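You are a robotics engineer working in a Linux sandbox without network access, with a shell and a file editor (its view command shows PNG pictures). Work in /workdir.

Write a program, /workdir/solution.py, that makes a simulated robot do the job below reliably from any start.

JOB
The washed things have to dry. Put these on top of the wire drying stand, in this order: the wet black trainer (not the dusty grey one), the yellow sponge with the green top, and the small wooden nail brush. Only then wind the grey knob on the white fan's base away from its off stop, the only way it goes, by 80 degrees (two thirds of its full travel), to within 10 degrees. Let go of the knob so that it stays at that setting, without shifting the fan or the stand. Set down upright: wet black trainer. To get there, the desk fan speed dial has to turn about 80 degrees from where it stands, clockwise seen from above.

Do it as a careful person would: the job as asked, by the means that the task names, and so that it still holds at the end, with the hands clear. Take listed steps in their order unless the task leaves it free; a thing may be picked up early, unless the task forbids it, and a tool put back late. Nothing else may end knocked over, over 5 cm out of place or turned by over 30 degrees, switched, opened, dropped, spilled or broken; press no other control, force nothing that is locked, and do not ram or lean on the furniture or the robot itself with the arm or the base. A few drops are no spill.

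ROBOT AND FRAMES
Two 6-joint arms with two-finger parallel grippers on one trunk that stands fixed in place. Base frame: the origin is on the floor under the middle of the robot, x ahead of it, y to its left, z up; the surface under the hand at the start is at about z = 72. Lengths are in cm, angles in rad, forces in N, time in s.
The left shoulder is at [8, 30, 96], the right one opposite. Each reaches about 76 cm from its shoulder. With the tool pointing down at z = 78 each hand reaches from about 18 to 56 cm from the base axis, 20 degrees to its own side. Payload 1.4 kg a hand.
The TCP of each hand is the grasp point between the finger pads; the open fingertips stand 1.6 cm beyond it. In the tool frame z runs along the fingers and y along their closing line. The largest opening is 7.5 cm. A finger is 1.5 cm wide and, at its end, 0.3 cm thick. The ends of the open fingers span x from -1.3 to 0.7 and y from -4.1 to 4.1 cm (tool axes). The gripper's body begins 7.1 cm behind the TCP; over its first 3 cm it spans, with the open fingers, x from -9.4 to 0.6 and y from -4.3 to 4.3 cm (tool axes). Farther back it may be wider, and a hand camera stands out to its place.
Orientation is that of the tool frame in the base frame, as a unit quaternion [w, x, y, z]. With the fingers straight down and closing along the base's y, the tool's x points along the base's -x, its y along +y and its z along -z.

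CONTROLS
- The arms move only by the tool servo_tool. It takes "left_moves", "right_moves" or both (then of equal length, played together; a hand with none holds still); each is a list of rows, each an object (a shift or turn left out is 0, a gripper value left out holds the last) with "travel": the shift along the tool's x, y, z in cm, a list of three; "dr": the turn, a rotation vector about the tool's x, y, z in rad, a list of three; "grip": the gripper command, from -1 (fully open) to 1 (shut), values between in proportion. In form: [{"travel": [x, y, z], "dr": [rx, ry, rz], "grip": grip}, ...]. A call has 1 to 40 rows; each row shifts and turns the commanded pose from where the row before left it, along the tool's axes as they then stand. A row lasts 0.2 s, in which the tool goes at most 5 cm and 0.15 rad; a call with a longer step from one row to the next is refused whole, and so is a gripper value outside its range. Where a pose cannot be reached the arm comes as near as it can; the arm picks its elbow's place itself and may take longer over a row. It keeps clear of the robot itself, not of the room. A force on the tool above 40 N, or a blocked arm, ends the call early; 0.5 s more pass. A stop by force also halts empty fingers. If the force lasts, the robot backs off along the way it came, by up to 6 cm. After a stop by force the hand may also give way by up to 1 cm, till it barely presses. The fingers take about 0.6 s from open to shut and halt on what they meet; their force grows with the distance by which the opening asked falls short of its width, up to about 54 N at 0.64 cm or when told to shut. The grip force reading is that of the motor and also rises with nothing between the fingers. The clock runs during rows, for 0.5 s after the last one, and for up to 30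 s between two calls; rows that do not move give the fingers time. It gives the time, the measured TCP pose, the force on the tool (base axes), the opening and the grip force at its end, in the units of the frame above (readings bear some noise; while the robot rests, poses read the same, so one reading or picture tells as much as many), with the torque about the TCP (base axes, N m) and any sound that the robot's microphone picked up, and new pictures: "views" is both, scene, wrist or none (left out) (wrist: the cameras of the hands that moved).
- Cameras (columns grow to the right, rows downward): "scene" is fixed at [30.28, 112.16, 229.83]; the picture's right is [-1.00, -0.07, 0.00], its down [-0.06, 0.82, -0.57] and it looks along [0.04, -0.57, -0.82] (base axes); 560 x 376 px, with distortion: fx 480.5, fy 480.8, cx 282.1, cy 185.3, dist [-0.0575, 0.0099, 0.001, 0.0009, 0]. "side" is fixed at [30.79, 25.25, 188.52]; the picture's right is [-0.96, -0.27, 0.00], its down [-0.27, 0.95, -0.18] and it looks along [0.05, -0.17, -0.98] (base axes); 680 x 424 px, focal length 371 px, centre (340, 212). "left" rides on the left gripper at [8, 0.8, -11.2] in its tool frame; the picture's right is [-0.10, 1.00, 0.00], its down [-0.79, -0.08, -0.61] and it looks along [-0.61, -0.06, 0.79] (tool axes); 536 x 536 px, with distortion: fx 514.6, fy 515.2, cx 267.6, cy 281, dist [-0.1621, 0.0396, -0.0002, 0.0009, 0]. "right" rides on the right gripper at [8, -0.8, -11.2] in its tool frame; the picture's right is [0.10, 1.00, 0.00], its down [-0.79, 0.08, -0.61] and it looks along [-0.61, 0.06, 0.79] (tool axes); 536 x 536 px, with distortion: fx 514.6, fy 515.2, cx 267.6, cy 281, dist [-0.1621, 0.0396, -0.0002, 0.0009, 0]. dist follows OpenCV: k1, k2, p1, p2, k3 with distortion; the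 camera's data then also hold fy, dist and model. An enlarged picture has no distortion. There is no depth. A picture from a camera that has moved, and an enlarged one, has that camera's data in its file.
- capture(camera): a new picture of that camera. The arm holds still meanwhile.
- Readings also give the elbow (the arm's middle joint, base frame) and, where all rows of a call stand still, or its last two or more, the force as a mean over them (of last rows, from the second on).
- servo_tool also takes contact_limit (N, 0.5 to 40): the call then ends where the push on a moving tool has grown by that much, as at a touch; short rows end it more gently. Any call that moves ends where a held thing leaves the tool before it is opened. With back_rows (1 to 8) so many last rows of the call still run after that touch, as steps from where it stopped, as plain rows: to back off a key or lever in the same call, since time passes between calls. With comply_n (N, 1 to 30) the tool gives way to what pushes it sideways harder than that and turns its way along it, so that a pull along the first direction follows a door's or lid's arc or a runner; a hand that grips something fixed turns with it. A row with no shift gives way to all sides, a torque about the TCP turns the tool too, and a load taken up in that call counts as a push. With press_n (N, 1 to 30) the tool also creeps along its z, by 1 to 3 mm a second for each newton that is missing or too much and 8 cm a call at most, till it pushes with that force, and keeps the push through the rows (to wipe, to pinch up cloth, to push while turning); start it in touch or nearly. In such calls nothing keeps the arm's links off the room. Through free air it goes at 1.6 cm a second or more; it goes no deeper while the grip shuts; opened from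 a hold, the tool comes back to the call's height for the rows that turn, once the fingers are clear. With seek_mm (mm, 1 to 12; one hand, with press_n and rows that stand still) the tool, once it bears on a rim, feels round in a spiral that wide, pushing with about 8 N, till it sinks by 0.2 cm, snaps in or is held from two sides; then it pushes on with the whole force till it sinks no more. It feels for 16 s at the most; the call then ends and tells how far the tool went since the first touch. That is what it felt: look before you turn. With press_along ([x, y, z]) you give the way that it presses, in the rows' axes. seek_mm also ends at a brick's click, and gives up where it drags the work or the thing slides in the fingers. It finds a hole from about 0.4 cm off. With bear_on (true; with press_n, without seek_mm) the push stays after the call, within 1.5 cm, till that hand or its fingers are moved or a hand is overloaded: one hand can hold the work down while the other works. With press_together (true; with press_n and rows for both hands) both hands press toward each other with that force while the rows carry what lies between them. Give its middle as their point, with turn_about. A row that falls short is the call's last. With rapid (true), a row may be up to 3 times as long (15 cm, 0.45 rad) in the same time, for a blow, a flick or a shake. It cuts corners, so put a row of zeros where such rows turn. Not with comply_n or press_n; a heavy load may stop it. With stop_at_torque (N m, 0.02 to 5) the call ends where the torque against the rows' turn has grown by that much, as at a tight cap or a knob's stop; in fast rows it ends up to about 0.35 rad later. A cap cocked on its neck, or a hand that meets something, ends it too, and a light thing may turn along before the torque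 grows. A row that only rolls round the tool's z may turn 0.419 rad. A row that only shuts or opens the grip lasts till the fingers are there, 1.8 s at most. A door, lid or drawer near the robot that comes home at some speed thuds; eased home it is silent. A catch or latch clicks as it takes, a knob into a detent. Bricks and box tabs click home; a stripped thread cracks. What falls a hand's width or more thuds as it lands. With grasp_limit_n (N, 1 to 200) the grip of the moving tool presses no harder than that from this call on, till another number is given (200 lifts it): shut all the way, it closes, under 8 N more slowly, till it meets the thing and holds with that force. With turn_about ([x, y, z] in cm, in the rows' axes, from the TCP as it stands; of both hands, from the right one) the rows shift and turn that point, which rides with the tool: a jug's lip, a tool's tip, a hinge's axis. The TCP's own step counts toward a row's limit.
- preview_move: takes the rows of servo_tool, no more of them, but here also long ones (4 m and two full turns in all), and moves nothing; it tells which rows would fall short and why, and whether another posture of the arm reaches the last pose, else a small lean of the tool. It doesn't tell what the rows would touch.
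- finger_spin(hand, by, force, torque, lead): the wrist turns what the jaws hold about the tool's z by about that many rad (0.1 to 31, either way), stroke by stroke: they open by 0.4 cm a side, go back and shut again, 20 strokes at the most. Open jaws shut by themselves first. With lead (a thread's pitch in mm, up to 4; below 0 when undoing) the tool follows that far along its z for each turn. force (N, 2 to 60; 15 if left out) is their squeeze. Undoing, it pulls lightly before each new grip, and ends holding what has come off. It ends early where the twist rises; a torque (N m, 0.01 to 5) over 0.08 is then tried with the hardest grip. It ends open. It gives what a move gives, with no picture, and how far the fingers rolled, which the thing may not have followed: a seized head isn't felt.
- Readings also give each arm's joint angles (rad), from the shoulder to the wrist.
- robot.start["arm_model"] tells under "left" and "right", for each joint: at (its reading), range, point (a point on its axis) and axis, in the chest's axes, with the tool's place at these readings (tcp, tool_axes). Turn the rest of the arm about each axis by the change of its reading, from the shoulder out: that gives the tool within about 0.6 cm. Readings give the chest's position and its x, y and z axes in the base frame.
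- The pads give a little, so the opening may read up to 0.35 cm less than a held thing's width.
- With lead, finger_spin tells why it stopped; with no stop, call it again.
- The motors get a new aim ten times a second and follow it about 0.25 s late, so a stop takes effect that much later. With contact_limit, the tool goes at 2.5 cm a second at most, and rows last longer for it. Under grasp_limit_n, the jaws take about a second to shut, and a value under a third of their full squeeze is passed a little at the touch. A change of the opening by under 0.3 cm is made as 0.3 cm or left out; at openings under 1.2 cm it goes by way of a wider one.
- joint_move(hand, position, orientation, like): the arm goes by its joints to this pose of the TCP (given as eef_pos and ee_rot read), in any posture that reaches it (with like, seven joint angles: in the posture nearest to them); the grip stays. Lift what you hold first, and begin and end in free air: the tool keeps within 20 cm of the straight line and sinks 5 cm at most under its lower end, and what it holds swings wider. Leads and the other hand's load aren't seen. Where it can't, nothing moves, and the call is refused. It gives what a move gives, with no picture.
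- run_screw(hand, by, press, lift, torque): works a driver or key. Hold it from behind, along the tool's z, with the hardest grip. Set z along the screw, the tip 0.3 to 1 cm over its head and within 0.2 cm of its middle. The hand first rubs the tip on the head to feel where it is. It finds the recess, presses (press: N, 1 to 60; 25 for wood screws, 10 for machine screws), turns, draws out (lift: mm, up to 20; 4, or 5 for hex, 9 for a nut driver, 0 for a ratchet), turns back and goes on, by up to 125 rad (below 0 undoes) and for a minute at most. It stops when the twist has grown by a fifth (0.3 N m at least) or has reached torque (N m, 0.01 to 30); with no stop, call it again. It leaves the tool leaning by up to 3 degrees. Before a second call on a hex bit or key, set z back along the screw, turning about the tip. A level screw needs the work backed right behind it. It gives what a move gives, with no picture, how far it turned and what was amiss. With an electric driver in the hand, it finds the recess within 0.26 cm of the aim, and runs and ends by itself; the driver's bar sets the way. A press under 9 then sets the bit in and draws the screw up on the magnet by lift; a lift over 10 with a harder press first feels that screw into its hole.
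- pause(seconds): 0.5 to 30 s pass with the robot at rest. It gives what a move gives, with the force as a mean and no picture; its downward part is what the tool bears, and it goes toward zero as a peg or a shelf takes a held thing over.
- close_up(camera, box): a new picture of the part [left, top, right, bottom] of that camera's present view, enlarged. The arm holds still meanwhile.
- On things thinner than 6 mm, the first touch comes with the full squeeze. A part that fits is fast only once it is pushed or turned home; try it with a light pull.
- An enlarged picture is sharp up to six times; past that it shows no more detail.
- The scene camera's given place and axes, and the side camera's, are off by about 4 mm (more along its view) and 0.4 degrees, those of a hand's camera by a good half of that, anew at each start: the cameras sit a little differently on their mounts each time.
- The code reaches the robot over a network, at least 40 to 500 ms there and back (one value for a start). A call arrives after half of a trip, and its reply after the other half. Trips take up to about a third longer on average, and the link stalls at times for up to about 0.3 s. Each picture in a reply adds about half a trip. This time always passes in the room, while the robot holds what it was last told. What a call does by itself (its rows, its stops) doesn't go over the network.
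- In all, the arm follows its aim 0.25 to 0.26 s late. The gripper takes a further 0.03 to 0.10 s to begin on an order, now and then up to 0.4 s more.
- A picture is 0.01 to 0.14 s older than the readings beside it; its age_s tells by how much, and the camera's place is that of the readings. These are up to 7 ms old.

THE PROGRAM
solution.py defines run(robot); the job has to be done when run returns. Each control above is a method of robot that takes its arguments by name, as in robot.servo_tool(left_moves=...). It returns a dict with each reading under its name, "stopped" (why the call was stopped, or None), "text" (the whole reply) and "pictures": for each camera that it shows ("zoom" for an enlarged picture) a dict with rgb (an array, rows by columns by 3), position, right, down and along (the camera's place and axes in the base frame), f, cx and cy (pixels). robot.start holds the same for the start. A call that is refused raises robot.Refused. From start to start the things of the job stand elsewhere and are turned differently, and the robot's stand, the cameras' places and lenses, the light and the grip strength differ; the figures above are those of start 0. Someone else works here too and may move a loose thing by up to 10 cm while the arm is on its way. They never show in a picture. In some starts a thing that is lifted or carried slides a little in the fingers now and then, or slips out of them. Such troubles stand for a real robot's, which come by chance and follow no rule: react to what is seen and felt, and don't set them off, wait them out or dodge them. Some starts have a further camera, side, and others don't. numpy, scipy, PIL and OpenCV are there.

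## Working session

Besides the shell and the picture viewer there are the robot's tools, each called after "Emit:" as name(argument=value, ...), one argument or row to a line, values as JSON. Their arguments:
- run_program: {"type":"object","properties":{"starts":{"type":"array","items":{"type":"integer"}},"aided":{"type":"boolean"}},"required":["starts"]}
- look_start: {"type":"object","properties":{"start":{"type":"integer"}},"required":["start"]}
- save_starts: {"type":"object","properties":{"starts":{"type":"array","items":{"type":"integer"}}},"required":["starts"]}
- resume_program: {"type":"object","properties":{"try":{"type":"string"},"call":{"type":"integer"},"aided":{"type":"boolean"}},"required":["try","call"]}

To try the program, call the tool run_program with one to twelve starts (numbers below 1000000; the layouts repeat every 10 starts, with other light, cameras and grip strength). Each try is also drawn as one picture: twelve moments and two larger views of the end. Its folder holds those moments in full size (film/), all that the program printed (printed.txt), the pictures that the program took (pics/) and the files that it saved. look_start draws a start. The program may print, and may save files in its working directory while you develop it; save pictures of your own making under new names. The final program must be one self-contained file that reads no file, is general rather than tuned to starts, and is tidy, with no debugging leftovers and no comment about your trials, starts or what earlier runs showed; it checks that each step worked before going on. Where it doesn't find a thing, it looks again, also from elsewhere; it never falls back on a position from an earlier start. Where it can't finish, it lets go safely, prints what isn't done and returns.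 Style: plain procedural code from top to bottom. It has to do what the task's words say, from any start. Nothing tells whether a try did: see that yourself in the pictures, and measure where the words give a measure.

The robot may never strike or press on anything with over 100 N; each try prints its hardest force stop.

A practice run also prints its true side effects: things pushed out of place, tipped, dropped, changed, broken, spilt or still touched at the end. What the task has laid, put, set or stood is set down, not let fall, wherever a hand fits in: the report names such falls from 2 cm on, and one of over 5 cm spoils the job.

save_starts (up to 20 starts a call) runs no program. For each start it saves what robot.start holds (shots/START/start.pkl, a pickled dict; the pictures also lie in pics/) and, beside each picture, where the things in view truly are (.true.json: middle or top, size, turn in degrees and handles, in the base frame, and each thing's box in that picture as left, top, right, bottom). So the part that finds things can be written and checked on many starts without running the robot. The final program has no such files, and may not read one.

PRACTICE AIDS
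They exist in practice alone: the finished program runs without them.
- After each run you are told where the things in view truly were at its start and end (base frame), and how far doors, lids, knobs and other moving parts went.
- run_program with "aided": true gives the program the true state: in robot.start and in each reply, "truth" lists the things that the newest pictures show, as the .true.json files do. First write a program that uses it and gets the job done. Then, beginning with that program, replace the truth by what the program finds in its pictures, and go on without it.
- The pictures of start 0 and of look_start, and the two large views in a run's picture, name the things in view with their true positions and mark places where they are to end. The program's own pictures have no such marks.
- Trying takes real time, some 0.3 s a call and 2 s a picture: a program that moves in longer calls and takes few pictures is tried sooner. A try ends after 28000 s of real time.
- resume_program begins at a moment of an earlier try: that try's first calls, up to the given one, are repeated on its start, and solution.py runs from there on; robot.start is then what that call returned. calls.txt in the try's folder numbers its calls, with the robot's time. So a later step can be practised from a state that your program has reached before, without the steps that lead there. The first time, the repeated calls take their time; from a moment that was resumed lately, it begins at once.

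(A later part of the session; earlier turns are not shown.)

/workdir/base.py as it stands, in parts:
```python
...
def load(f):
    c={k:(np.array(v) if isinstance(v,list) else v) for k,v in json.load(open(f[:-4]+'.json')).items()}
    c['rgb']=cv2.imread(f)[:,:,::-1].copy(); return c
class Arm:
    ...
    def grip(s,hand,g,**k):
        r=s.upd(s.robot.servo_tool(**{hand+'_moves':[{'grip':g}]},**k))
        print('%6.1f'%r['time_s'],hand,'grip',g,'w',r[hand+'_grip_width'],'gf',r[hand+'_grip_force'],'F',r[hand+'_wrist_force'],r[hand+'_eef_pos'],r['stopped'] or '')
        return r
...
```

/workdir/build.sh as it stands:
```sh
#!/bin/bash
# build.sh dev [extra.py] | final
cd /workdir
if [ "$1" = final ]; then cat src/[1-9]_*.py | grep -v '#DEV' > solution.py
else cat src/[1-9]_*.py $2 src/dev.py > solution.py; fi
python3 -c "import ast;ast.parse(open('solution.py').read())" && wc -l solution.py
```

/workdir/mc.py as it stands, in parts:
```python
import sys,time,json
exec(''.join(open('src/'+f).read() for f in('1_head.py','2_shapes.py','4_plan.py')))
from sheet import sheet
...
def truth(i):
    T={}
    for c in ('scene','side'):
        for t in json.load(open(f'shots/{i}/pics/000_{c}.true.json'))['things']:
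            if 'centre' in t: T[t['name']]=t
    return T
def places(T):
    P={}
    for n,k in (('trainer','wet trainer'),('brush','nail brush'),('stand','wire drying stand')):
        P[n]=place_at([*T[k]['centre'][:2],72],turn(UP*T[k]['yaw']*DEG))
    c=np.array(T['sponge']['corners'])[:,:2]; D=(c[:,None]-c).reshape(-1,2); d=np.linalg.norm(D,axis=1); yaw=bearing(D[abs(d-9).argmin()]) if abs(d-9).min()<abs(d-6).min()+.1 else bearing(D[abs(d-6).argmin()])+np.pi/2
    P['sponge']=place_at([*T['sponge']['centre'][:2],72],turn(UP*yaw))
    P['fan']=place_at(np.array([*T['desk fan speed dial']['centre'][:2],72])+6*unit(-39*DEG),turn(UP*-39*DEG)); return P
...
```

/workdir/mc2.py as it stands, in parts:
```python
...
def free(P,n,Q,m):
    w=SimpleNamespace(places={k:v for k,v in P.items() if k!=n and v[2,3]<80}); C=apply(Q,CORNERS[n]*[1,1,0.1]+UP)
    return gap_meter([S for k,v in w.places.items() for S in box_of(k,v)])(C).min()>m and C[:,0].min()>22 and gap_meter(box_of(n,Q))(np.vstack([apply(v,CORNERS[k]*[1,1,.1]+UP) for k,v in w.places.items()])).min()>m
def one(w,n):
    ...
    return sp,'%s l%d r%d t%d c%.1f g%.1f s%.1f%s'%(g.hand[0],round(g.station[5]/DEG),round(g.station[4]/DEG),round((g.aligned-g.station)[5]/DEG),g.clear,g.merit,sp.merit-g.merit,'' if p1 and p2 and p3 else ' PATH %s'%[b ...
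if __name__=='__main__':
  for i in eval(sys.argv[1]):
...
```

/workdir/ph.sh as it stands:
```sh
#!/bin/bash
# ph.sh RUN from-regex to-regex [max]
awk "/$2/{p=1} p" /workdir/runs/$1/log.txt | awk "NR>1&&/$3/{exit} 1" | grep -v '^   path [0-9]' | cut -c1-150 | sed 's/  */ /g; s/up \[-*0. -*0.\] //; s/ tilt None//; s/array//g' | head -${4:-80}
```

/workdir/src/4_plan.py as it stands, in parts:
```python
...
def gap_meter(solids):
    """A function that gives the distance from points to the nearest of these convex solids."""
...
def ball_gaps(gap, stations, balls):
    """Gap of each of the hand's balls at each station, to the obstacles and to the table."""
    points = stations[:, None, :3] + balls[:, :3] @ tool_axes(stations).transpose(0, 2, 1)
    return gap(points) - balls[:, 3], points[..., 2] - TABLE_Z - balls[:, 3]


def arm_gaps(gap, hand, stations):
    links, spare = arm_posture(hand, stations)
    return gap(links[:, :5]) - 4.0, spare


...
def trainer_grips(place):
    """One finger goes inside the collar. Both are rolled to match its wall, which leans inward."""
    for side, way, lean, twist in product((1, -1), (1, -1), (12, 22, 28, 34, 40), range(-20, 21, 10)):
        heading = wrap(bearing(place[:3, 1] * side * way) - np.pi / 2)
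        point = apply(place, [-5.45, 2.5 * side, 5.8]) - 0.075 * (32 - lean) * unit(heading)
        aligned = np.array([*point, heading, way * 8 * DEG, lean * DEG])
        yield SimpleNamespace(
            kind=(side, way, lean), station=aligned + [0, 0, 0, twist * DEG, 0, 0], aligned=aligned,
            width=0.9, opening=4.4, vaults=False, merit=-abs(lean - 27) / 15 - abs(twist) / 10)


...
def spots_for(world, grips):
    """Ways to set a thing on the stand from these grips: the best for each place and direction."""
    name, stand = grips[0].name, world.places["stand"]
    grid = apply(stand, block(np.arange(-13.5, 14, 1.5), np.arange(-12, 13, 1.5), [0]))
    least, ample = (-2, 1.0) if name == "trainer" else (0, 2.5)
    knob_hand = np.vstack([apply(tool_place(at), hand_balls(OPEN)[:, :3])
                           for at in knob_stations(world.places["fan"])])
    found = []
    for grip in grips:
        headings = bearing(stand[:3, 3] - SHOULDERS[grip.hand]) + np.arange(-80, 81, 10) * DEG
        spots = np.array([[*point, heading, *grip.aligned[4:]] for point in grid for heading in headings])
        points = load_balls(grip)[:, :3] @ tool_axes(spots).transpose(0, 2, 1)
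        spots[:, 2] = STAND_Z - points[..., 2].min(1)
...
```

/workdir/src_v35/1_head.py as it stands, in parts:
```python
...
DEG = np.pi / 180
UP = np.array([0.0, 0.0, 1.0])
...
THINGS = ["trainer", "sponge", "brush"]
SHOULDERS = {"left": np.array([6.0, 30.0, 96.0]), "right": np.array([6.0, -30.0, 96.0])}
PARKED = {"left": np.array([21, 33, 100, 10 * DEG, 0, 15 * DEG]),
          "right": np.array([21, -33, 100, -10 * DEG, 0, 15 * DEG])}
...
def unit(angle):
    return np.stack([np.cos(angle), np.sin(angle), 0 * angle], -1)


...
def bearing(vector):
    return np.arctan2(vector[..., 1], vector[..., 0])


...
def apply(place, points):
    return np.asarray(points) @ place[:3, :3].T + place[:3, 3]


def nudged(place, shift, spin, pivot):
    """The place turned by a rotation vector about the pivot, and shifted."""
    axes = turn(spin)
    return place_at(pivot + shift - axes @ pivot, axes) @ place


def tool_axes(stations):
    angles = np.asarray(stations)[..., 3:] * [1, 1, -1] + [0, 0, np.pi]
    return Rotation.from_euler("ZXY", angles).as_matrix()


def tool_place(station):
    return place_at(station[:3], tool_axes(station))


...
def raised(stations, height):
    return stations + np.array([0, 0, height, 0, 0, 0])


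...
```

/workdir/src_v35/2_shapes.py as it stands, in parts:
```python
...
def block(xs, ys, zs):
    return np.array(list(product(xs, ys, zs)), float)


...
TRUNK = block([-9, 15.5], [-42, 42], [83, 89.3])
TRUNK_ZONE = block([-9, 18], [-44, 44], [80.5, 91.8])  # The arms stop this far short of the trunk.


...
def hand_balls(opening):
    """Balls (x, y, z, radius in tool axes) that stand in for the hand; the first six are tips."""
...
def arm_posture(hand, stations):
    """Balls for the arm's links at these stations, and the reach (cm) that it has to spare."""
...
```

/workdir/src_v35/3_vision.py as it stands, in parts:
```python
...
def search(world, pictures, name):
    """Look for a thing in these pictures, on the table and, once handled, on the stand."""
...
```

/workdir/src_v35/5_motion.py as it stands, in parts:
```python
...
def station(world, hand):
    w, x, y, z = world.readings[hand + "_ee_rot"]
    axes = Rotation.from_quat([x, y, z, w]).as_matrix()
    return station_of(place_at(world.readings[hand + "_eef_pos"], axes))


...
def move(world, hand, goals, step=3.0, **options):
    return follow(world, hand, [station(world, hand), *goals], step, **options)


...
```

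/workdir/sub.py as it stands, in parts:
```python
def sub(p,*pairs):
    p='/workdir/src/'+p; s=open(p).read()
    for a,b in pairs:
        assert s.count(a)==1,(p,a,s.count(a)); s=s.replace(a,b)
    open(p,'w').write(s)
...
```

```bash
cd /workdir && grep -h "== plan trainer" runs/04[0-2]_start1[0-9]4/log.txt runs/03*_start*4/log.txt | head -8; cat > x_prev.py <<'EOF'
import pickle
def run(robot):
    world = SimpleNamespace(robot=robot, readings=robot.start, places={}, held=None, handled=set(), failed={hand: [] for hand in SHOULDERS})
    for hand in PARKED: move(world, hand, [raised(station(world, hand), 7), PARKED[hand]])
    out=[]
    for y,z,h,l in product((-10,5,20,36,46),(74.3,77.8,83),(-40,0,30),(0,14,28,42)):
        s0=station(world,'left'); a=np.array([42,y,z,h*DEG,0,l*DEG])
        path=np.array([s0,np.r_[42,y,97,a[3:]],a]+[a-[0.6*i,0,0,0,0,0] for i in range(1,38)])
        axes=tool_axes(path)
        rows=[{"travel": (shift @ a).tolist(), "dr": Rotation.from_matrix(a.T @ b).as_rotvec().tolist()} for shift, a, b in zip(np.diff(path[:, :3], axis=0), axes, axes[1:])]
        r=robot.preview_move(left_moves=rows); out.append((y,z,h,l,path,r['text']))
        if len(out) in (3,100): print(y,z,h,l,r['text'][:700])
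    pickle.dump(out,open('prev.pkl','wb'))
EOF
./build.sh dev x_prev.py
```

```text
== plan trainer ('left', '28.0 30.5 77.8 45.9 -8.0 22.0', '0.3', '->', '49.0 6.4 90.6 -23.1 -8.0 22.0', '7.8')
== plan trainer ('left', '23.2 34.9 77.8 45.9 8.0 12.0', '-6.5', '->', '46.6 11.8 90.6 -23.2 8.0 12.0', '0.6')
== plan trainer ('left', '23.9 35.0 77.8 44.1 8.0 12.0', '-4.8', '->', '47.4 11.6 90.6 -22.8 8.0 12.0', '1.5')
== plan trainer ('left', '31.8 23.0 77.8 23.5 -8.0 22.0', '3.8', '->', '48.9 5.1 90.6 -22.8 -8.0 22.0', '11.4')
== plan trainer ('left', '23.9 35.0 77.8 44.0 8.0 12.0', '-4.7', '->', '47.4 11.6 90.6 -22.8 8.0 12.0', '1.5')
== plan trainer ('left', '28.0 30.4 77.8 46.1 -8.0 22.0', '0.6', '->', '49.0 6.4 90.6 -23.1 -8.0 22.0', '8.0')
== plan trainer ('left', '30.4 15.5 77.8 38.6 8.0 28.0', '3.2', '->', '51.6 10.4 90.6 -23.1 8.0 28.0', '11.1')
== plan trainer ('left', '30.5 15.5 77.8 38.8 8.0 34.0', '2.7', '->', '51.6 10.4 90.6 -23.1 8.0 34.0', '10.5')
1509 solution.py
```

Emit:
run_program(
  starts=[144],
  aided=true,
)

```text
start 144: the program ran to its end; ended at 48 s after 182 calls; force stops 0; side effects: none; picture: runs/058_start144/film.png
truly, at the start (base frame, cm): wet trainer middle [32.7, 36.1, 77.5], turned 26.0 degrees; wire drying stand top [53.4, -0.4, 84.8], turned 166.0 degrees; sponge middle [29.0, -14.1, 73.6]; nail brush middle [27.9, 9.2, 73.7], turned -127.0 degrees; desk fan speed dial middle [56.3, -33.2, 76.7], turned to 0.0 degrees (shut 0.0, open 120.0); desk fan vanes middle [58.5, -35.0, 98.5], turned to -0.6 degrees (shut 0.0, open 180.0); desk fan middle [61.7, -37.6, 91.9], turned -129.0 degrees; wire drying stand middle [53.4, -0.4, 78.4], turned 166.0 degrees; desk fan cord middle [76.3, -47.8, 73.2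]
truly, at the end (base frame, cm): wet trainer middle [32.7, 36.1, 77.5], turned 26.0 degrees; wire drying stand top [53.4, -0.4, 84.8], turned 166.0 degrees; sponge middle [29.0, -14.1, 73.6]; nail brush middle [27.9, 9.2, 73.7], turned -127.0 degrees; desk fan speed dial middle [56.3, -33.2, 76.7], turned to 0.0 degrees (shut 0.0, open 120.0); desk fan vanes middle [58.5, -35.0, 98.5], turned to -0.6 degrees (shut 0.0, open 180.0); desk fan middle [61.7, -37.6, 91.9], turned -129.0 degrees
truly, parts that move: desk fan speed dial turns from 0 (shut) to 120 (open) degrees: 0 at the start, 0 to 0 on the way, 0 at the end; desk fan vanes turns from 0 (shut) to 180 (open) degrees: -0.6 at the start, -0.6 to -0.6 on the way, -0.6 at the end
-10 74.3 -40 28 left hand would fall short: row 26, 27, 28, 29, 30, 31, 32, 33, 34, 35, 36, 37, 38, 39 (row 26: the arm would meet the robot's body; short by 0.6 cm and 0.0 rad; no clear posture reaches the last pose from here)
20 83 -40 42 left hand would fall short: row 25, 26, 27, 28, 29, 30, 31, 32, 33, 34, 35, 36, 37, 38, 39 (row 25: the arm would meet the robot's body; short by 0.6 cm and 0.0 rad; no clear posture reaches the last pose from here)
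```

```bash
cd /workdir && export OMP_NUM_THREADS=1 OPENBLAS_NUM_THREADS=1 && cat > t35.py <<'EOF'
exec(open('dv.py').read())
import re
np.set_printoptions(suppress=True,precision=1,linewidth=150)
O=pickle.load(open('runs/058_start144/prev.pkl','rb'))
g=gap_meter([TRUNK]); B=hand_balls(7.5)
for y,z,h,l,path,t in O:
    m=re.search(r'row (\d+): ([^;]*);',t)
    if not m: s=path[-1]; why='ok'
    else: s=path[int(m[1])-1]; why=m[2][-12:]; 
    if m and int(m[1])<4: continue
    gs=ball_gaps(g,s[None],B)[0][0]; k=gs.argmin(); a,sp=arm_gaps(g,'left',s[None]); cam=apply(tool_place(s),B[-1,:3])
    if why!='ok' and 'body' not in why: continue
    print(y,z,h,l,why[-4:],'x%.1f'%s[0],'g%.1f'%gs[k],k-len(B),'a%.1f'%a.min(),'c',cam[[0,2]],end=' | ' if l<42 else '\n')
EOF
python3 t35.py | cut -c1-260 | sed 's/  */ /g'
```

```text
-10 74.3 -40 28 body x28.2 g1.6 -1 a4.4 c [18.8 80.4] | -10 74.3 -40 42 body x26.4 g0.9 -4 a0.9 c [16.1 77.3]
-10 74.3 0 42 body x30.0 g1.3 -2 a2.7 c [16.6 77.3]
-10 77.8 -40 28 body x28.2 g1.6 -1 a5.7 c [18.8 83.9] | -10 77.8 -40 42 body x28.8 g1.3 -1 a3.3 c [18.5 80.8]
-10 77.8 0 42 body x32.4 g1.8 -1 a5.1 c [19. 80.8]
-10 83 -40 28 body x22.2 g-1.9 -1 a6.5 c [12.8 89.1] | -10 83 -40 42 body x28.8 g1.3 -1 a5.0 c [18.5 86. ]
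-10 83 0 42 body x32.4 g1.8 -1 a5.1 c [19. 86.]
5 74.3 -40 14 body x26.4 g1.2 -1 a6.0 c [18.4 83.2] | 5 74.3 -40 28 body x28.2 g1.6 -1 a4.3 c [18.8 80.4] | 5 74.3 -40 42 body x26.4 g0.9 -4 a0.9 c [16.1 77.3]
5 74.3 0 14 body x29.4 g1.7 -1 a9.3 c [18.9 83.2] | 5 74.3 0 28 body x31.2 g1.7 -1 a6.3 c [18.9 80.4] | 5 74.3 0 42 body x30.0 g1.3 -2 a2.7 c [16.6 77.3]
5 74.3 30 14 body x28.8 g2.5 -1 a9.3 c [19.7 83.2] | 5 74.3 30 28 body x30.6 g2.7 -1 a7.4 c [19.9 80.4] | 5 74.3 30 42 body x28.8 g1.7 -2 a2.5 c [17.2 77.3]
5 77.8 -40 14 body x25.2 g-0.0 -1 a5.9 c [17.2 86.7] | 5 77.8 -40 28 body x28.2 g1.6 -1 a5.7 c [18.8 83.9] | 5 77.8 -40 42 body x28.8 g1.3 -1 a3.3 c [18.5 80.8]
5 77.8 0 14 ok x19.8 g-4.3 -1 a1.7 c [ 9.3 86.7] | 5 77.8 0 28 body x31.2 g1.7 -1 a7.8 c [18.9 83.9] | 5 77.8 0 42 body x32.4 g1.8 -1 a5.1 c [19. 80.8]
5 77.8 30 14 body x21.6 g-4.3 -1 a2.4 c [12.5 86.7] | 5 77.8 30 28 body x30.0 g2.1 -1 a7.1 c [19.3 83.9] | 5 77.8 30 42 body x31.2 g2.4 -1 a4.9 c [19.6 80.8]
5 83 -40 14 body x21.0 g0.3 -17 a6.9 c [13. 91.9] | 5 83 -40 28 body x22.2 g-1.9 -1 a6.5 c [12.8 89.1] | 5 83 -40 42 body x28.8 g1.3 -1 a5.0 c [18.5 86. ]
5 83 0 14 ok x19.8 g0.9 -1 a6.9 c [ 9.3 91.9] | 5 83 0 28 ok x19.8 g-1.9 -1 a6.5 c [ 7.5 89.1] | 5 83 0 42 body x32.4 g1.8 -1 a5.1 c [19. 86.]
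5 83 30 14 body x20.4 g0.3 -18 a6.9 c [11.3 91.9] | 5 83 30 28 body x21.6 g-1.9 -1 a6.1 c [10.9 89.1] | 5 83 30 42 body x31.2 g2.4 -1 a5.0 c [19.6 86. ]
20 74.3 -40 0 body x24.0 g0.7 -1 a7.9 c [17.9 85.5] | 20 74.3 -40 14 body x26.4 g1.2 -1 a5.6 c [18.4 83.2] | 20 74.3 -40 28 body x28.2 g1.6 -1 a4.4 c [18.8 80.4] | 20 74.3 0 0 body x26.4 g1.2 -1 a9.3 c [18.4 85.5] | 20 74.3 0 14 body x29.4 g1.7 -1 a8.7 c [18.9
20 74.3 30 0 body x25.8 g1.7 -1 a9.4 c [18.9 85.5] | 20 74.3 30 14 body x28.8 g2.5 -1 a8.5 c [19.7 83.2] | 20 74.3 30 28 body x30.6 g2.7 -1 a6.1 c [19.9 80.4] | 20 74.3 30 42 body x28.8 g1.7 -2 a2.5 c [17.2 77.3]
20 77.8 -40 0 body x21.0 g-2.0 -1 a4.9 c [14.9 89. ] | 20 77.8 -40 14 body x25.2 g-0.0 -1 a5.9 c [17.2 86.7] | 20 77.8 -40 28 body x28.2 g1.6 -1 a5.7 c [18.8 83.9] | 20 77.8 -40 42 body x28.8 g1.3 -1 a3.3 c [18.5 80.8]
20 77.8 0 0 ok x19.8 g-2.0 -1 a4.7 c [11.8 89. ] | 20 77.8 0 14 body x27.6 g-0.1 -1 a8.4 c [17.1 86.7] | 20 77.8 0 28 body x31.2 g1.7 -1 a7.8 c [18.9 83.9] | 20 77.8 0 42 body x32.4 g1.8 -1 a5.1 c [19. 80.8]
20 77.8 30 0 body x20.4 g-2.0 -1 a4.7 c [13.5 89. ] | 20 77.8 30 14 body x25.2 g-1.1 -1 a6.0 c [16.1 86.7] | 20 77.8 30 28 body x30.0 g2.1 -1 a7.1 c [19.3 83.9] | 20 77.8 30 42 body x31.2 g2.4 -1 a4.9 c [19.6 80.8]
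20 83 -40 0 body x20.4 g0.8 -17 a6.3 c [14.3 94.2] | 20 83 -40 14 body x21.6 g0.9 -17 a6.9 c [13.6 91.9] | 20 83 -40 28 body x22.2 g-1.9 -1 a6.5 c [12.8 89.1] | 20 83 -40 42 body x28.8 g1.3 -1 a5.0 c [18.5 86. ]
20 83 0 0 ok x19.8 g3.2 -1 a6.3 c [11.8 94.2] | 20 83 0 14 ok x19.8 g0.9 -1 a6.9 c [ 9.3 91.9] | 20 83 0 28 body x23.4 g-1.9 -1 a6.5 c [11.1 89.1] | 20 83 0 42 body x32.4 g1.8 -1 a5.1 c [19. 86.]
20 83 30 0 ok x19.8 g1.0 -18 a6.3 c [12.9 94.2] | 20 83 30 14 body x20.4 g0.3 -18 a6.9 c [11.3 91.9] | 20 83 30 28 body x21.6 g-1.9 -1 a6.5 c [10.9 89.1] | 20 83 30 42 body x31.2 g2.4 -1 a5.0 c [19.6 86. ]
36 74.3 -40 0 body x24.0 g0.7 -1 a7.9 c [17.9 85.5] | 36 74.3 -40 14 body x25.8 g0.6 -1 a5.5 c [17.8 83.2] | 36 74.3 -40 28 body x24.6 g0.2 -2 a2.1 c [15.2 80.4] | 36 74.3 -40 42 body x25.2 g-0.3 -4 a-0.3 c [14.9 77.3]
36 74.3 0 0 body x26.4 g1.2 -1 a9.4 c [18.4 85.5] | 36 74.3 0 14 body x29.4 g1.7 -1 a8.5 c [18.9 83.2] | 36 74.3 0 28 body x31.2 g1.7 -1 a4.6 c [18.9 80.4] | 36 74.3 0 42 body x30.0 g1.3 -2 a2.0 c [16.6 77.3]
36 74.3 30 0 body x25.8 g1.7 -1 a9.4 c [18.9 85.5] | 36 74.3 30 14 body x28.8 g2.5 -1 a7.9 c [19.7 83.2] | 36 74.3 30 28 body x30.0 g2.1 -1 a4.4 c [19.3 80.4] | 36 74.3 30 42 body x28.8 g1.7 -2 a2.0 c [17.2 77.3]
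36 77.8 -40 0 body x21.0 g-2.0 -1 a4.9 c [14.9 89. ] | 36 77.8 -40 14 body x25.2 g-0.0 -1 a5.9 c [17.2 86.7] | 36 77.8 -40 28 body x24.6 g0.2 -2 a2.1 c [15.2 83.9] | 36 77.8 -40 42 body x25.2 g0.3 -4 a-0.2 c [14.9 80.8]
36 77.8 0 0 ok x19.8 g-2.0 -1 a4.7 c [11.8 89. ] | 36 77.8 0 14 body x27.6 g-0.1 -1 a8.4 c [17.1 86.7] | 36 77.8 0 28 body x31.2 g1.7 -1 a7.8 c [18.9 83.9] | 36 77.8 0 42 body x32.4 g1.8 -1 a5.1 c [19. 80.8]
36 77.8 30 0 body x20.4 g-2.0 -1 a4.7 c [13.5 89. ] | 36 77.8 30 14 body x25.8 g-0.5 -1 a6.6 c [16.7 86.7] | 36 77.8 30 28 body x30.0 g2.1 -1 a7.1 c [19.3 83.9] | 36 77.8 30 42 body x31.2 g2.4 -1 a4.9 c [19.6 80.8]
36 83 -40 0 body x20.4 g0.8 -17 a6.3 c [14.3 94.2] | 36 83 -40 14 body x21.6 g0.9 -17 a6.9 c [13.6 91.9] | 36 83 -40 28 body x22.2 g0.2 -1 a6.5 c [12.8 89.1] | 36 83 -40 42 body x22.8 g-0.6 -8 a5.0 c [12.5 86. ]
36 83 0 0 ok x19.8 g3.2 -1 a6.3 c [11.8 94.2] | 36 83 0 14 ok x19.8 g0.9 -1 a6.9 c [ 9.3 91.9] | 36 83 0 28 body x24.0 g-1.9 -1 a6.5 c [11.7 89.1] | 36 83 0 42 body x32.4 g1.8 -1 a5.1 c [19. 86.]
36 83 30 0 body x21.6 g2.8 -18 a6.3 c [14.7 94.2] | 36 83 30 14 body x24.0 g0.9 -1 a6.9 c [14.9 91.9] | 36 83 30 28 body x24.0 g-1.9 -1 a6.5 c [13.3 89.1] | 36 83 30 42 body x31.2 g2.4 -1 a5.0 c [19.6 86. ]
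46 74.3 -40 0 body x21.0 g1.4 -17 a4.9 c [14.9 85.5] | 46 74.3 -40 14 body x22.2 g1.5 -17 a2.9 c [14.2 83.2] | 46 74.3 -40 28 body x23.4 g1.5 -8 a2.5 c [14. 80.4] | 46 74.3 -40 42 body x23.4 g1.8 -11 a5.0 c [13.1 77.3]
46 74.3 0 0 ok x19.8 g2.3 -1 a4.7 c [11.8 85.5] | 46 74.3 0 14 ok x19.8 g0.7 -4 a0.6 c [ 9.3 83.2] | 46 74.3 0 28 body x20.4 g-0.2 -8 a0.0 c [ 8.1 80.4] | 46 74.3 0 42 body x22.2 g-0.3 -8 a0.0 c [ 8.8 77.3]
46 74.3 30 0 body x25.8 g1.7 -1 a9.1 c [18.9 85.5] | 46 74.3 30 14 body x28.2 g1.9 -1 a7.5 c [19.1 83.2] | 46 74.3 30 28 body x30.0 g2.1 -1 a4.3 c [19.3 80.4] | 46 74.3 30 42 body x28.8 g1.7 -2 a1.8 c [17.2 77.3]
46 77.8 -40 0 body x21.0 g1.4 -17 a4.9 c [14.9 89. ] | 46 77.8 -40 14 body x22.2 g1.5 -17 a2.9 c [14.2 86.7] | 46 77.8 -40 28 body x23.4 g1.5 -8 a2.5 c [14. 83.9] | 46 77.8 -40 42 body x23.4 g0.9 -17 a5.0 c [13.1 80.8]
46 77.8 0 0 ok x19.8 g2.3 -1 a4.7 c [11.8 89. ] | 46 77.8 0 14 ok x19.8 g1.3 -8 a1.7 c [ 9.3 86.7] | 46 77.8 0 28 body x20.4 g-0.2 -8 a1.3 c [ 8.1 83.9] | 46 77.8 0 42 body x22.2 g-0.3 -8 a0.0 c [ 8.8 80.8]
46 77.8 30 0 ok x19.8 g-1.7 -1 a4.1 c [12.9 89. ] | 46 77.8 30 14 body x25.8 g-0.5 -1 a6.6 c [16.7 86.7] | 46 77.8 30 28 body x30.0 g2.1 -1 a7.1 c [19.3 83.9] | 46 77.8 30 42 body x31.2 g2.4 -1 a4.9 c [19.6 80.8]
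46 83 -40 0 body x20.4 g0.8 -17 a6.3 c [14.3 94.2] | 46 83 -40 14 body x21.6 g0.9 -17 a6.9 c [13.6 91.9] | 46 83 -40 28 body x21.6 g0.1 -17 a6.5 c [12.2 89.1] | 46 83 -40 42 body x21.6 g0.5 -21 a5.0 c [11.3 86. ]
46 83 0 0 ok x19.8 g3.2 -1 a6.3 c [11.8 94.2] | 46 83 0 14 ok x19.8 g1.3 -8 a6.9 c [ 9.3 91.9] | 46 83 0 28 ok x19.8 g0.0 -8 a6.5 c [ 7.5 89.1] | 46 83 0 42 body x20.4 g-1.0 -8 a5.0 c [ 7. 86.]
46 83 30 0 ok x19.8 g3.2 -1 a6.3 c [12.9 94.2] | 46 83 30 14 ok x19.8 g0.9 -1 a6.9 c [10.7 91.9] | 46 83 30 28 body x20.4 g-1.9 -1 a6.5 c [ 9.7 89.1] | 46 83 30 42 body x31.2 g2.4 -1 a5.0 c [19.6 86. ]
```

```bash
cd /workdir && export OMP_NUM_THREADS=1 OPENBLAS_NUM_THREADS=1 && cat > t36.py <<'EOF'
exec(open('dv.py').read())
import re
np.set_printoptions(suppress=True,precision=1,linewidth=150)
O=pickle.load(open('runs/058_start144/prev.pkl','rb'))
B=hand_balls(7.5); D=[]
for y,z,h,l,path,t in O:
    m=re.search(r'row (\d+): ([^;]*);',t)
    if m and (int(m[1])<4 or 'body' not in m[2]): continue
    x=path[int(m[1])-1][0]+0.5 if m else 19.8
    P=path[2:]; pts=P[:,None,:3]+B[:,:3]@tool_axes(P).transpose(0,2,1); L=arm_posture('left',P)[0][:,:5]
    D.append(((y,z,h,l),x,P[:,0],np.concatenate([pts,L],1)))
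R=np.r_[B[:,3],[4]*5]; PT=np.array([d[3] for d in D]); X=np.array([d[1] for d in D]); xs=D[0][2]
def pred(X1,Y,Z0,Z1):
    g=(np.max([PT[...,0]-X1,abs(PT[...,1])-Y,Z0-PT[...,2],PT[...,2]-Z1],0)-R).min(2)
    return np.where((g<0).any(1),xs[(g<0).argmax(1)]+.3,19.8)
res=[]
for p in product((17,17.5,18,18.5),(36,37,38,39,40,42),(79,80,81,82,83),(84,84.5,85,85.5,86,87)):
    e=pred(*p)-X; res.append((np.mean(np.minimum(np.where(e<0,-3*e,e),6)),p))
res.sort(); print(res[:6])
e=pred(*res[0][1])-X
print([(d[0],round(d[1],1),round(v,1)) for d,v in zip(D,e) if v<-1.2 or v>2])
EOF
python3 t36.py | sed 's/np.float64//g'
```

```text
[((1.1398601398601398), (18, 42, 79, 86)), ((1.1398601398601398), (18, 42, 80, 86)), ((1.1398601398601398), (18, 42, 81, 86)), ((1.1412587412587412), (18, 42, 79, 85.5)), ((1.1412587412587412), (18, 42, 80, 85.5)), ((1.1412587412587412), (18, 42, 81, 85.5))]
[((5, 77.8, -40, 14), (25.7), (2.2)), ((5, 77.8, 0, 14), 19.8, (10.5)), ((5, 77.8, 30, 14), (22.1), (6.4)), ((20, 77.8, -40, 14), (25.7), (2.2)), ((20, 77.8, 0, 14), (28.1), (2.2)), ((20, 77.8, 30, 14), (25.7), (2.8)), ((20, 83, 0, 28), (23.9), (-3.8)), ((36, 74.3, -40, 42), (25.7), (2.2)), ((36, 77.8, -40, 14), (25.7), (2.2)), ((36, 77.8, 0, 14), (28.1), (2.2)), ((36, 77.8, 30, 14), (26.3), (2.2)), ((36, 83, 0, 28), (24.5), (-4.4)), ((36, 83, 30, 14), (24.5), (-2.6)), ((36, 83, 30, 28), (24.5), (-2.0)), ((46, 74.3, -40, 28), (23.9), (-1.4)), ((46, 74.3, -40, 42), (23.9), (-1.4)), ((46, 74.3, 0, 28), (20.9), (2.2)), ((46, 74.3, 0, 42), (22.7), (2.2)), ((46, 77.8, -40, 42), (23.9), (-2.6)), ((46, 77.8, 0, 28), (20.9), (2.2)), ((46, 77.8, 0, 42), (22.7), (2.2)), ((46, 77.8, 30, 14), (26.3), (2.2)), ((46, 83, -40, 42), (22.1), (-1.4))]
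```

```bash
cd /workdir && export OMP_NUM_THREADS=1 OPENBLAS_NUM_THREADS=1 && cat > e2.py <<'EOF'
from sub import *
sub('2_shapes.py',('''TRUNK_ZONE = block([-9, 18], [-44, 44], [80.5, 91.8])  # The arms stop this far short of the trunk.
''','''# The arms keep out of this zone around the trunk by themselves.
TRUNK_ZONE = np.vstack([block([-9, 18], [-42, 42], [80, 85]), block([-9, 11], [-42, 42], [89.5])])
'''))
sub('4_plan.py',('(12, 22, 28, 34, 40)','(3, 12, 22, 28, 34, 40)'),('(-2, 1.0) if name','(-5, 1.0) if name'))
EOF
python3 e2.py; cat mc.py | head -30; cat > mc5.py <<'EOF'
# mc5.py thing layouts n: displaced copies (any direction, yaw +-12) -> grips/spots missing
exec(open('mc2.py').read().split("if __name__")[0])
n=sys.argv[1]
for i in eval(sys.argv[2]):
    rng=np.random.default_rng(i); P=places(truth(i%10)); t0=time.time()
    w=SimpleNamespace(places=P,at=dict(PARKED),held=None,failed={'left':[],'right':[]}); bad=[]; tot=0
    for e in THINGS[:THINGS.index(n)]: P[e]=one(w,e)[0].place
    base=P[n]; first=one(w,n)[1]
    for k in range(400):
        if tot==int(sys.argv[3]): break
        Q=nudged(base,rng.uniform(4.5,10)*unit(rng.uniform(-3.2,3.2)),UP*rng.uniform(-.2,.2),base[:3,3])
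        if not free(P,n,Q,0.5): continue
        tot+=1; P[n]=Q; sp,txt=one(w,n); P[n]=base
        if not sp or 'PATH' in txt or sp.grip.clear<0.3 or sp.merit-sp.grip.merit<0: bad.append('(%.1f %.1f %.0f) %s'%(*Q[:2,3],bearing(Q[:3,0])/DEG,txt))
    print(i,first,'%d/%d'%(len(bad),tot),'%.0fs'%(time.time()-t0),*bad,sep=' | ',flush=True)
EOF
(python3 mc5.py trainer 'range(5)' 10 > o1.txt &  python3 mc5.py trainer 'range(5,10)' 10 > o2.txt; wait); cat o1.txt o2.txt
```

```text
import sys,time,json
exec(''.join(open('src/'+f).read() for f in('1_head.py','2_shapes.py','4_plan.py')))
from sheet import sheet
def station(w,h): return w.at[h]
def truth(i):
    T={}
    for c in ('scene','side'):
        for t in json.load(open(f'shots/{i}/pics/000_{c}.true.json'))['things']:
            if 'centre' in t: T[t['name']]=t
    return T
def places(T):
    P={}
    for n,k in (('trainer','wet trainer'),('brush','nail brush'),('stand','wire drying stand')):
        P[n]=place_at([*T[k]['centre'][:2],72],turn(UP*T[k]['yaw']*DEG))
    c=np.array(T['sponge']['corners'])[:,:2]; D=(c[:,None]-c).reshape(-1,2); d=np.linalg.norm(D,axis=1); yaw=bearing(D[abs(d-9).argmin()]) if abs(d-9).min()<abs(d-6).min()+.1 else bearing(D[abs(d-6).argmin()])+np.pi/2
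    P['sponge']=place_at([*T['sponge']['centre'][:2],72],turn(UP*yaw))
    P['fan']=place_at(np.array([*T['desk fan speed dial']['centre'][:2],72])+6*unit(-39*DEG),turn(UP*-39*DEG)); return P
def draw(im,P,col): cv2.polylines(im,[cv2.convexHull((np.c_[55-P[:,1],85-P[:,0]]*4).astype(np.int32))],True,col,1)
ims=[]
for i in (eval(sys.argv[1]) if __name__=='__main__' else []):
    rng=np.random.default_rng(i); P=places(truth(i%10)); im=np.zeros((290,420,3),np.uint8)
    if i>=10:
        for n in('trainer','sponge','brush','stand'):
            for k in range(100):
                s=2 if n=='stand' else 6
                Q=nudged(P[n],np.r_[rng.uniform(-s,s,2),0],UP*rng.uniform(-3.2,3.2),P[n][:3,3])
                w=SimpleNamespace(places=P); C=apply(Q,CORNERS[n]*[1,1,0.1])
                if obstacles(w,(n,))(C).min()>2 and C[:,0].min()>21 and gap_meter(solids_of(n,Q))(np.vstack([apply(P[m],CORNERS[m]) for m in P if m!=n])).min()>2: P[n]=Q; break
    w=SimpleNamespace(places=P,at=dict(PARKED),held=None); out=[]; t0=time.time()
    for n in P:
Still running in the background as job /tmp/bash_jobs.1000/33e691eb7d9a (pid 13081).
```

```bash
cd /workdir && cat o1.txt o2.txt; ./ph.sh 057_start148 "SLIP" zzz 70
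```

```text
0 | l l28 r8 t0 c14.0 g3.4 s7.5 | 0/10 | 238s
1 | l l34 r8 t0 c6.9 g4.0 s6.8 | 0/10 | 234s
5 | l l34 r-8 t0 c6.1 g4.0 s5.7 | 0/10 | 259s
6 | l l34 r-8 t0 c10.4 g4.0 s6.2 | 0/10 | 318s
SLIP
 86.2 l n1 grip 1.00 43.2 14.1 97.4 -10.0 -6.1 27.0 w 0.0 F [ 2 -1 0] 
 90.1 l n11 23.4 32.6 101.3 10.0 0.0 16.7 w 0.0 F [ 2 -2 2] 
 search trainer #7 q 0.83 (([47.4, 19.4, 77. ]), ([ 0.2, 1. , -0.2])) err [-1. -4.6 7.8 -4.4] tilt 95
 fit trainer #9 q 0.83 up [11. 55.] moved 0.2 err [-0.9 -4.6 7.8 -4.9] tilt 95
== plan trainer RIGHTING ('left', '54.6 21.5 80.7 -10.9 -28.0 42.0', '-3.8', '->', '59.0 45.0 75.4 0.0 77.0 42.0', '34.9')
 111.7 l n1 grip -1.00 23.3 32.6 101.3 10.0 0.0 16.6 w 7.51 F [ 1 -1 2] 
 116.1 l n13 49.7 26.5 88.3 -10.3 -28.0 41.2 w 7.51 F [-3 1 0] 
 116.8 l n1 50.5 26.2 88.1 -10.9 -28.4 41.9 w 7.51 F [-6 -2 0] 
 fit toe #10 q 0.00 up [11. 55.] moved 1.1 err [-1.5 -5.1 7.1 -4.9] tilt 95
 118.0 l n1 grip -1.00 50.5 26.2 88.1 -10.9 -28.4 41.9 w 7.51 F [-4 0 1] 
 119.8 l n6 51.1 28.1 91.1 -10.5 -28.8 41.1 w 7.51 F [ 0 -1 -3] 
 120.6 l n1 grip -1.00 51.1 28.1 91.1 -10.5 -28.8 41.1 w 7.51 F [ 1 -2 -2] 
 123.3 l n11 47.1 30.9 96.1 -11.3 -27.9 42.8 w 7.51 F [4 1 0] 
 127.3 l n11 20.8 33.1 100.1 9.7 -0.4 15.5 w 7.51 F [0 1 0] 
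 search trainer #12 q 0.82 (([47.5, 19.3, 77. ]), ([ 0.2, 1. , -0.2])) err [-0.9 -4.7 7.8 -3.8] tilt 95
 fit trainer #14 q 0.84 up [ 9. 56.] moved 0.1 err [-0.8 -4.7 7.8 -3.6] tilt 95
== plan trainer RIGHTING ('left', '54.6 21.5 80.7 -9.6 -28.0 49.0', '-5.0', '->', '59.0 45.0 76.3 0.0 70.0 49.0', '34.6')
 147.8 l n1 grip -1.00 20.8 33.1 100.1 9.6 -0.4 15.4 w 7.51 F [0 1 0] 
 152.3 l n13 48.6 26.7 87.9 -8.5 -27.8 48.1 w 7.51 F [-1 0 2] 
 fit toe #15 q 0.00 up [ 9. 56.] moved 1.0 err [-1.4 -5.2 7.1 -3.6] tilt 95
 153.6 l n1 grip -1.00 48.7 26.7 88.0 -8.5 -27.8 48.2 w 7.51 F [-2 0 1] 
 155.4 l n6 49.2 28.4 91.2 -8.2 -28.3 47.6 w 7.51 F [ 2 -1 -3] 
 156.1 l n1 grip -1.00 49.2 28.4 91.3 -8.1 -28.3 47.5 w 7.51 F [ 1 -2 -2] 
 158.9 l n11 43.9 31.8 96.0 -9.1 -27.4 49.1 w 7.51 F [3 1 1] 
 162.5 l n10 20.8 33.2 99.9 9.3 -0.3 15.1 w 7.51 F [-1 2 -2] 
 163.3 l n1 grip -1.00 20.8 33.2 99.9 9.3 -0.3 15.1 w 7.51 F [ 0 2 -2] 
 165.4 l n5 29.5 26.5 99.7 -8.2 -0.1 14.5 w 7.51 F [-4 2 -3] 
 search trainer #16 q 0.83 (([44.5, 19.4, 77. ]), ([ 0.2, 1. , -0.2])) err [-3.9 -4.6 7.8 -3.6] tilt 95
 171.9 l n5 21.8 33.0 99.8 10.1 0.3 16.1 w 7.51 F [ 3 -2 2] 
== plan trainer RIGHTING ('left', '51.5 21.6 80.7 -9.6 -28.0 42.0', '-4.1', '->', '59.0 45.0 75.4 0.0 77.0 42.0', '34.6')
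 175.3 l n1 grip -1.00 21.8 33.0 99.8 10.1 0.3 16.1 w 7.51 F [ 2 -1 1] 
 179.1 l n11 46.7 26.4 88.1 -9.4 -28.2 41.5 w 7.51 F [-3 0 2] 
 179.8 l n1 47.5 26.4 88.2 -9.6 -28.1 41.9 w 7.51 F [-8 -2 0] 
 fit toe #17 q 0.63 up [ 9. 56.] moved 0.4 err [-3.7 -4.3 7.8 -3.6] tilt 95
 181.8 l n5 51.3 24.6 85.8 -10.2 -28.4 41.8 w 7.51 F [-7 -1 1] 
 182.8 l n1 52.1 24.4 85.3 -9.4 -27.5 42.2 w 7.51 F [-5 1 1] 
 fit toe #18 q 0.00 up [ 9. 56.] moved 0.2 err [-3.5 -4.2 7.9 -3.6] tilt 95
 184.0 l n1 grip -1.00 52.1 24.4 85.4 -9.4 -27.5 42.2 w 7.51 F [-4 0 1] 
 185.7 l n6 52.6 26.1 88.3 -8.7 -27.7 41.4 w 7.51 F [-1 -1 -3] 
 186.5 l n1 grip -1.00 52.6 26.1 88.3 -8.7 -27.7 41.4 w 7.51 F [ 0 -1 -2] 
 189.2 l n11 48.4 29.1 93.8 -9.9 -27.2 43.0 w 7.51 F [4 0 0] 
 192.8 l n11 21.0 33.3 100.0 9.3 -0.5 15.7 w 7.51 F [2 0 2] 
 search trainer #20 q 0.82 (([47.4, 19.3, 77. ]), ([ 0.2, 1. , -0.2])) err [-1. -4.7 7.8 -4.2] tilt 95
 fit trainer #22 q 0.84 up [10. 56.] moved 0.2 err [-0.9 -4.6 7.8 -4.3] tilt 95
== plan trainer RIGHTING ('left', '54.6 21.5 80.7 -25.3 -28.0 42.0', '-4.5', '->', '59.0 45.0 75.4 0.0 77.0 42.0', '34.2')
 212.2 l n1 grip -1.00 21.0 33.3 100.0 9.4 -0.5 15.5 w 7.51 F [ 1 -1 1] 
 216.8 l n13 51.7 27.7 88.2 -24.0 -27.8 41.4 w 7.51 F [3 2 1] 
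 fit toe #23 q 0.76 up [10. 56.] moved 0.6 err [-1.4 -4.9 7.5 -4.3] tilt 95
 219.1 l n6 54.3 23.7 86.0 -25.9 -28.5 41.9 w 7.51 F [-1 0 1] 
 220.1 l n2 55.1 23.4 85.3 -25.4 -28.0 41.9 w 7.51 F [-5 -1 0] 
 fit toe #24 q 0.00 up [10. 56.] moved 0.1 err [-1.4 -5. 7.4 -4.3] tilt 95
 221.3 l n1 grip -1.00 55.1 23.4 85.3 -25.4 -28.1 41.8 w 7.51 F [-5 0 1] 
 223.1 l n6 56.0 25.1 88.2 -24.5 -27.9 41.2 w 7.51 F [-3 -2 -3] 
 223.8 l n1 grip -1.00 56.0 25.0 88.2 -24.5 -28.0 41.1 w 7.51 F [-1 -1 -2] 
 226.6 l n11 53.0 29.1 93.0 -25.7 -27.9 42.3 w 7.51 F [10 1 0] 
 230.8 l n13 21.0 32.9 100.3 9.4 -0.4 16.0 w 7.51 F [1 0 1] 
 search trainer #26 q 0.82 (([47.5, 19.3, 77. ]), ([ 0.2, 1. , -0.2])) err [-0.9 -4.7 7.8 -3.7] tilt 95
 fit trainer #28 q 0.84 up [10. 55.] moved 0.3 err [-0.9 -4.6 7.8 -4.4] tilt 95
== plan trainer RIGHTING ('left', '54.5 21.5 80.7 -10.4 -28.0 35.0', '-2.8', '->', '59.0 35.0 76.3 -80.0 70.0 35.0', '34.1')
 247.7 l n1 grip -1.00 20.9 32.9 100.3 9.6 -0.4 15.9 w 7.51 F [1 0 0] 
 252.1 l n13 50.9 26.9 88.0 -9.0 -27.6 33.9 w 7.51 F [-6 -1 1] 
 253.1 l n2 51.8 26.1 88.3 -10.9 -28.1 35.4 w 7.51 F [-8 -2 1] 
 fit toe #29 q 0.00 up [10. 55.] moved 0.9 err [-1.5 -5.2 7.4 -4.4] tilt 95
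 254.4 l n1 grip -1.00 51.8 26.0 88.3 -11.0 -28.1 35.3 w 7.51 F [-4 0 -1] 
 256.2 l n6 52.2 27.6 91.2 -10.5 -28.5 34.4 w 7.51 F [-1 -1 -3] 
 256.9 l n1 grip -1.00 52.2 27.7 91.2 -10.5 -28.5 34.4 w 7.51 F [ 0 -1 -3] 
 259.5 l n10 49.3 30.8 96.1 -11.5 -27.8 36.3 w 7.51 F [6 2 0] 
 263.3 l n11 20.9 33.2 100.3 9.8 -0.3 15.7 w 7.51 F [ 0 0 -2] 
 264.1 l n1 grip -1.00 20.9 33.2 100.3 9.8 -0.3 15.7 w 7.51 F [1 0 2] 
```

```bash
cd /workdir && cat o1.txt o2.txt
```

```text
0 | l l28 r8 t0 c14.0 g3.4 s7.5 | 0/10 | 238s
1 | l l34 r8 t0 c6.9 g4.0 s6.8 | 0/10 | 234s
2 | l l28 r8 t0 c17.9 g1.8 s6.8 | 1/10 | 166s | (36.3 44.3 -96) l l40 r8 t0 c11.8 g3.6 s-0.0
3 | l l40 r8 t0 c11.0 g3.6 s1.7 | 0/10 | 203s
4 | l l12 r-8 t0 c0.8 g-2.7 s6.2 | 0/10 | 257s
5 | l l34 r-8 t0 c6.1 g4.0 s5.7 | 0/10 | 259s
6 | l l34 r-8 t0 c10.4 g4.0 s6.2 | 0/10 | 318s
7 | l l40 r8 t0 c8.3 g3.6 s0.9 | 0/10 | 178s
8 | l l28 r8 t0 c3.7 g4.4 s7.6 | 0/10 | 310s
```

```bash
cd /workdir && sleep 120; cat o2.txt | tail -1; pkill -f mc5.py; ./build.sh dev
```

```text
8 | l l28 r8 t0 c3.7 g4.4 s7.6 | 0/10 | 310s
1497 solution.py
```

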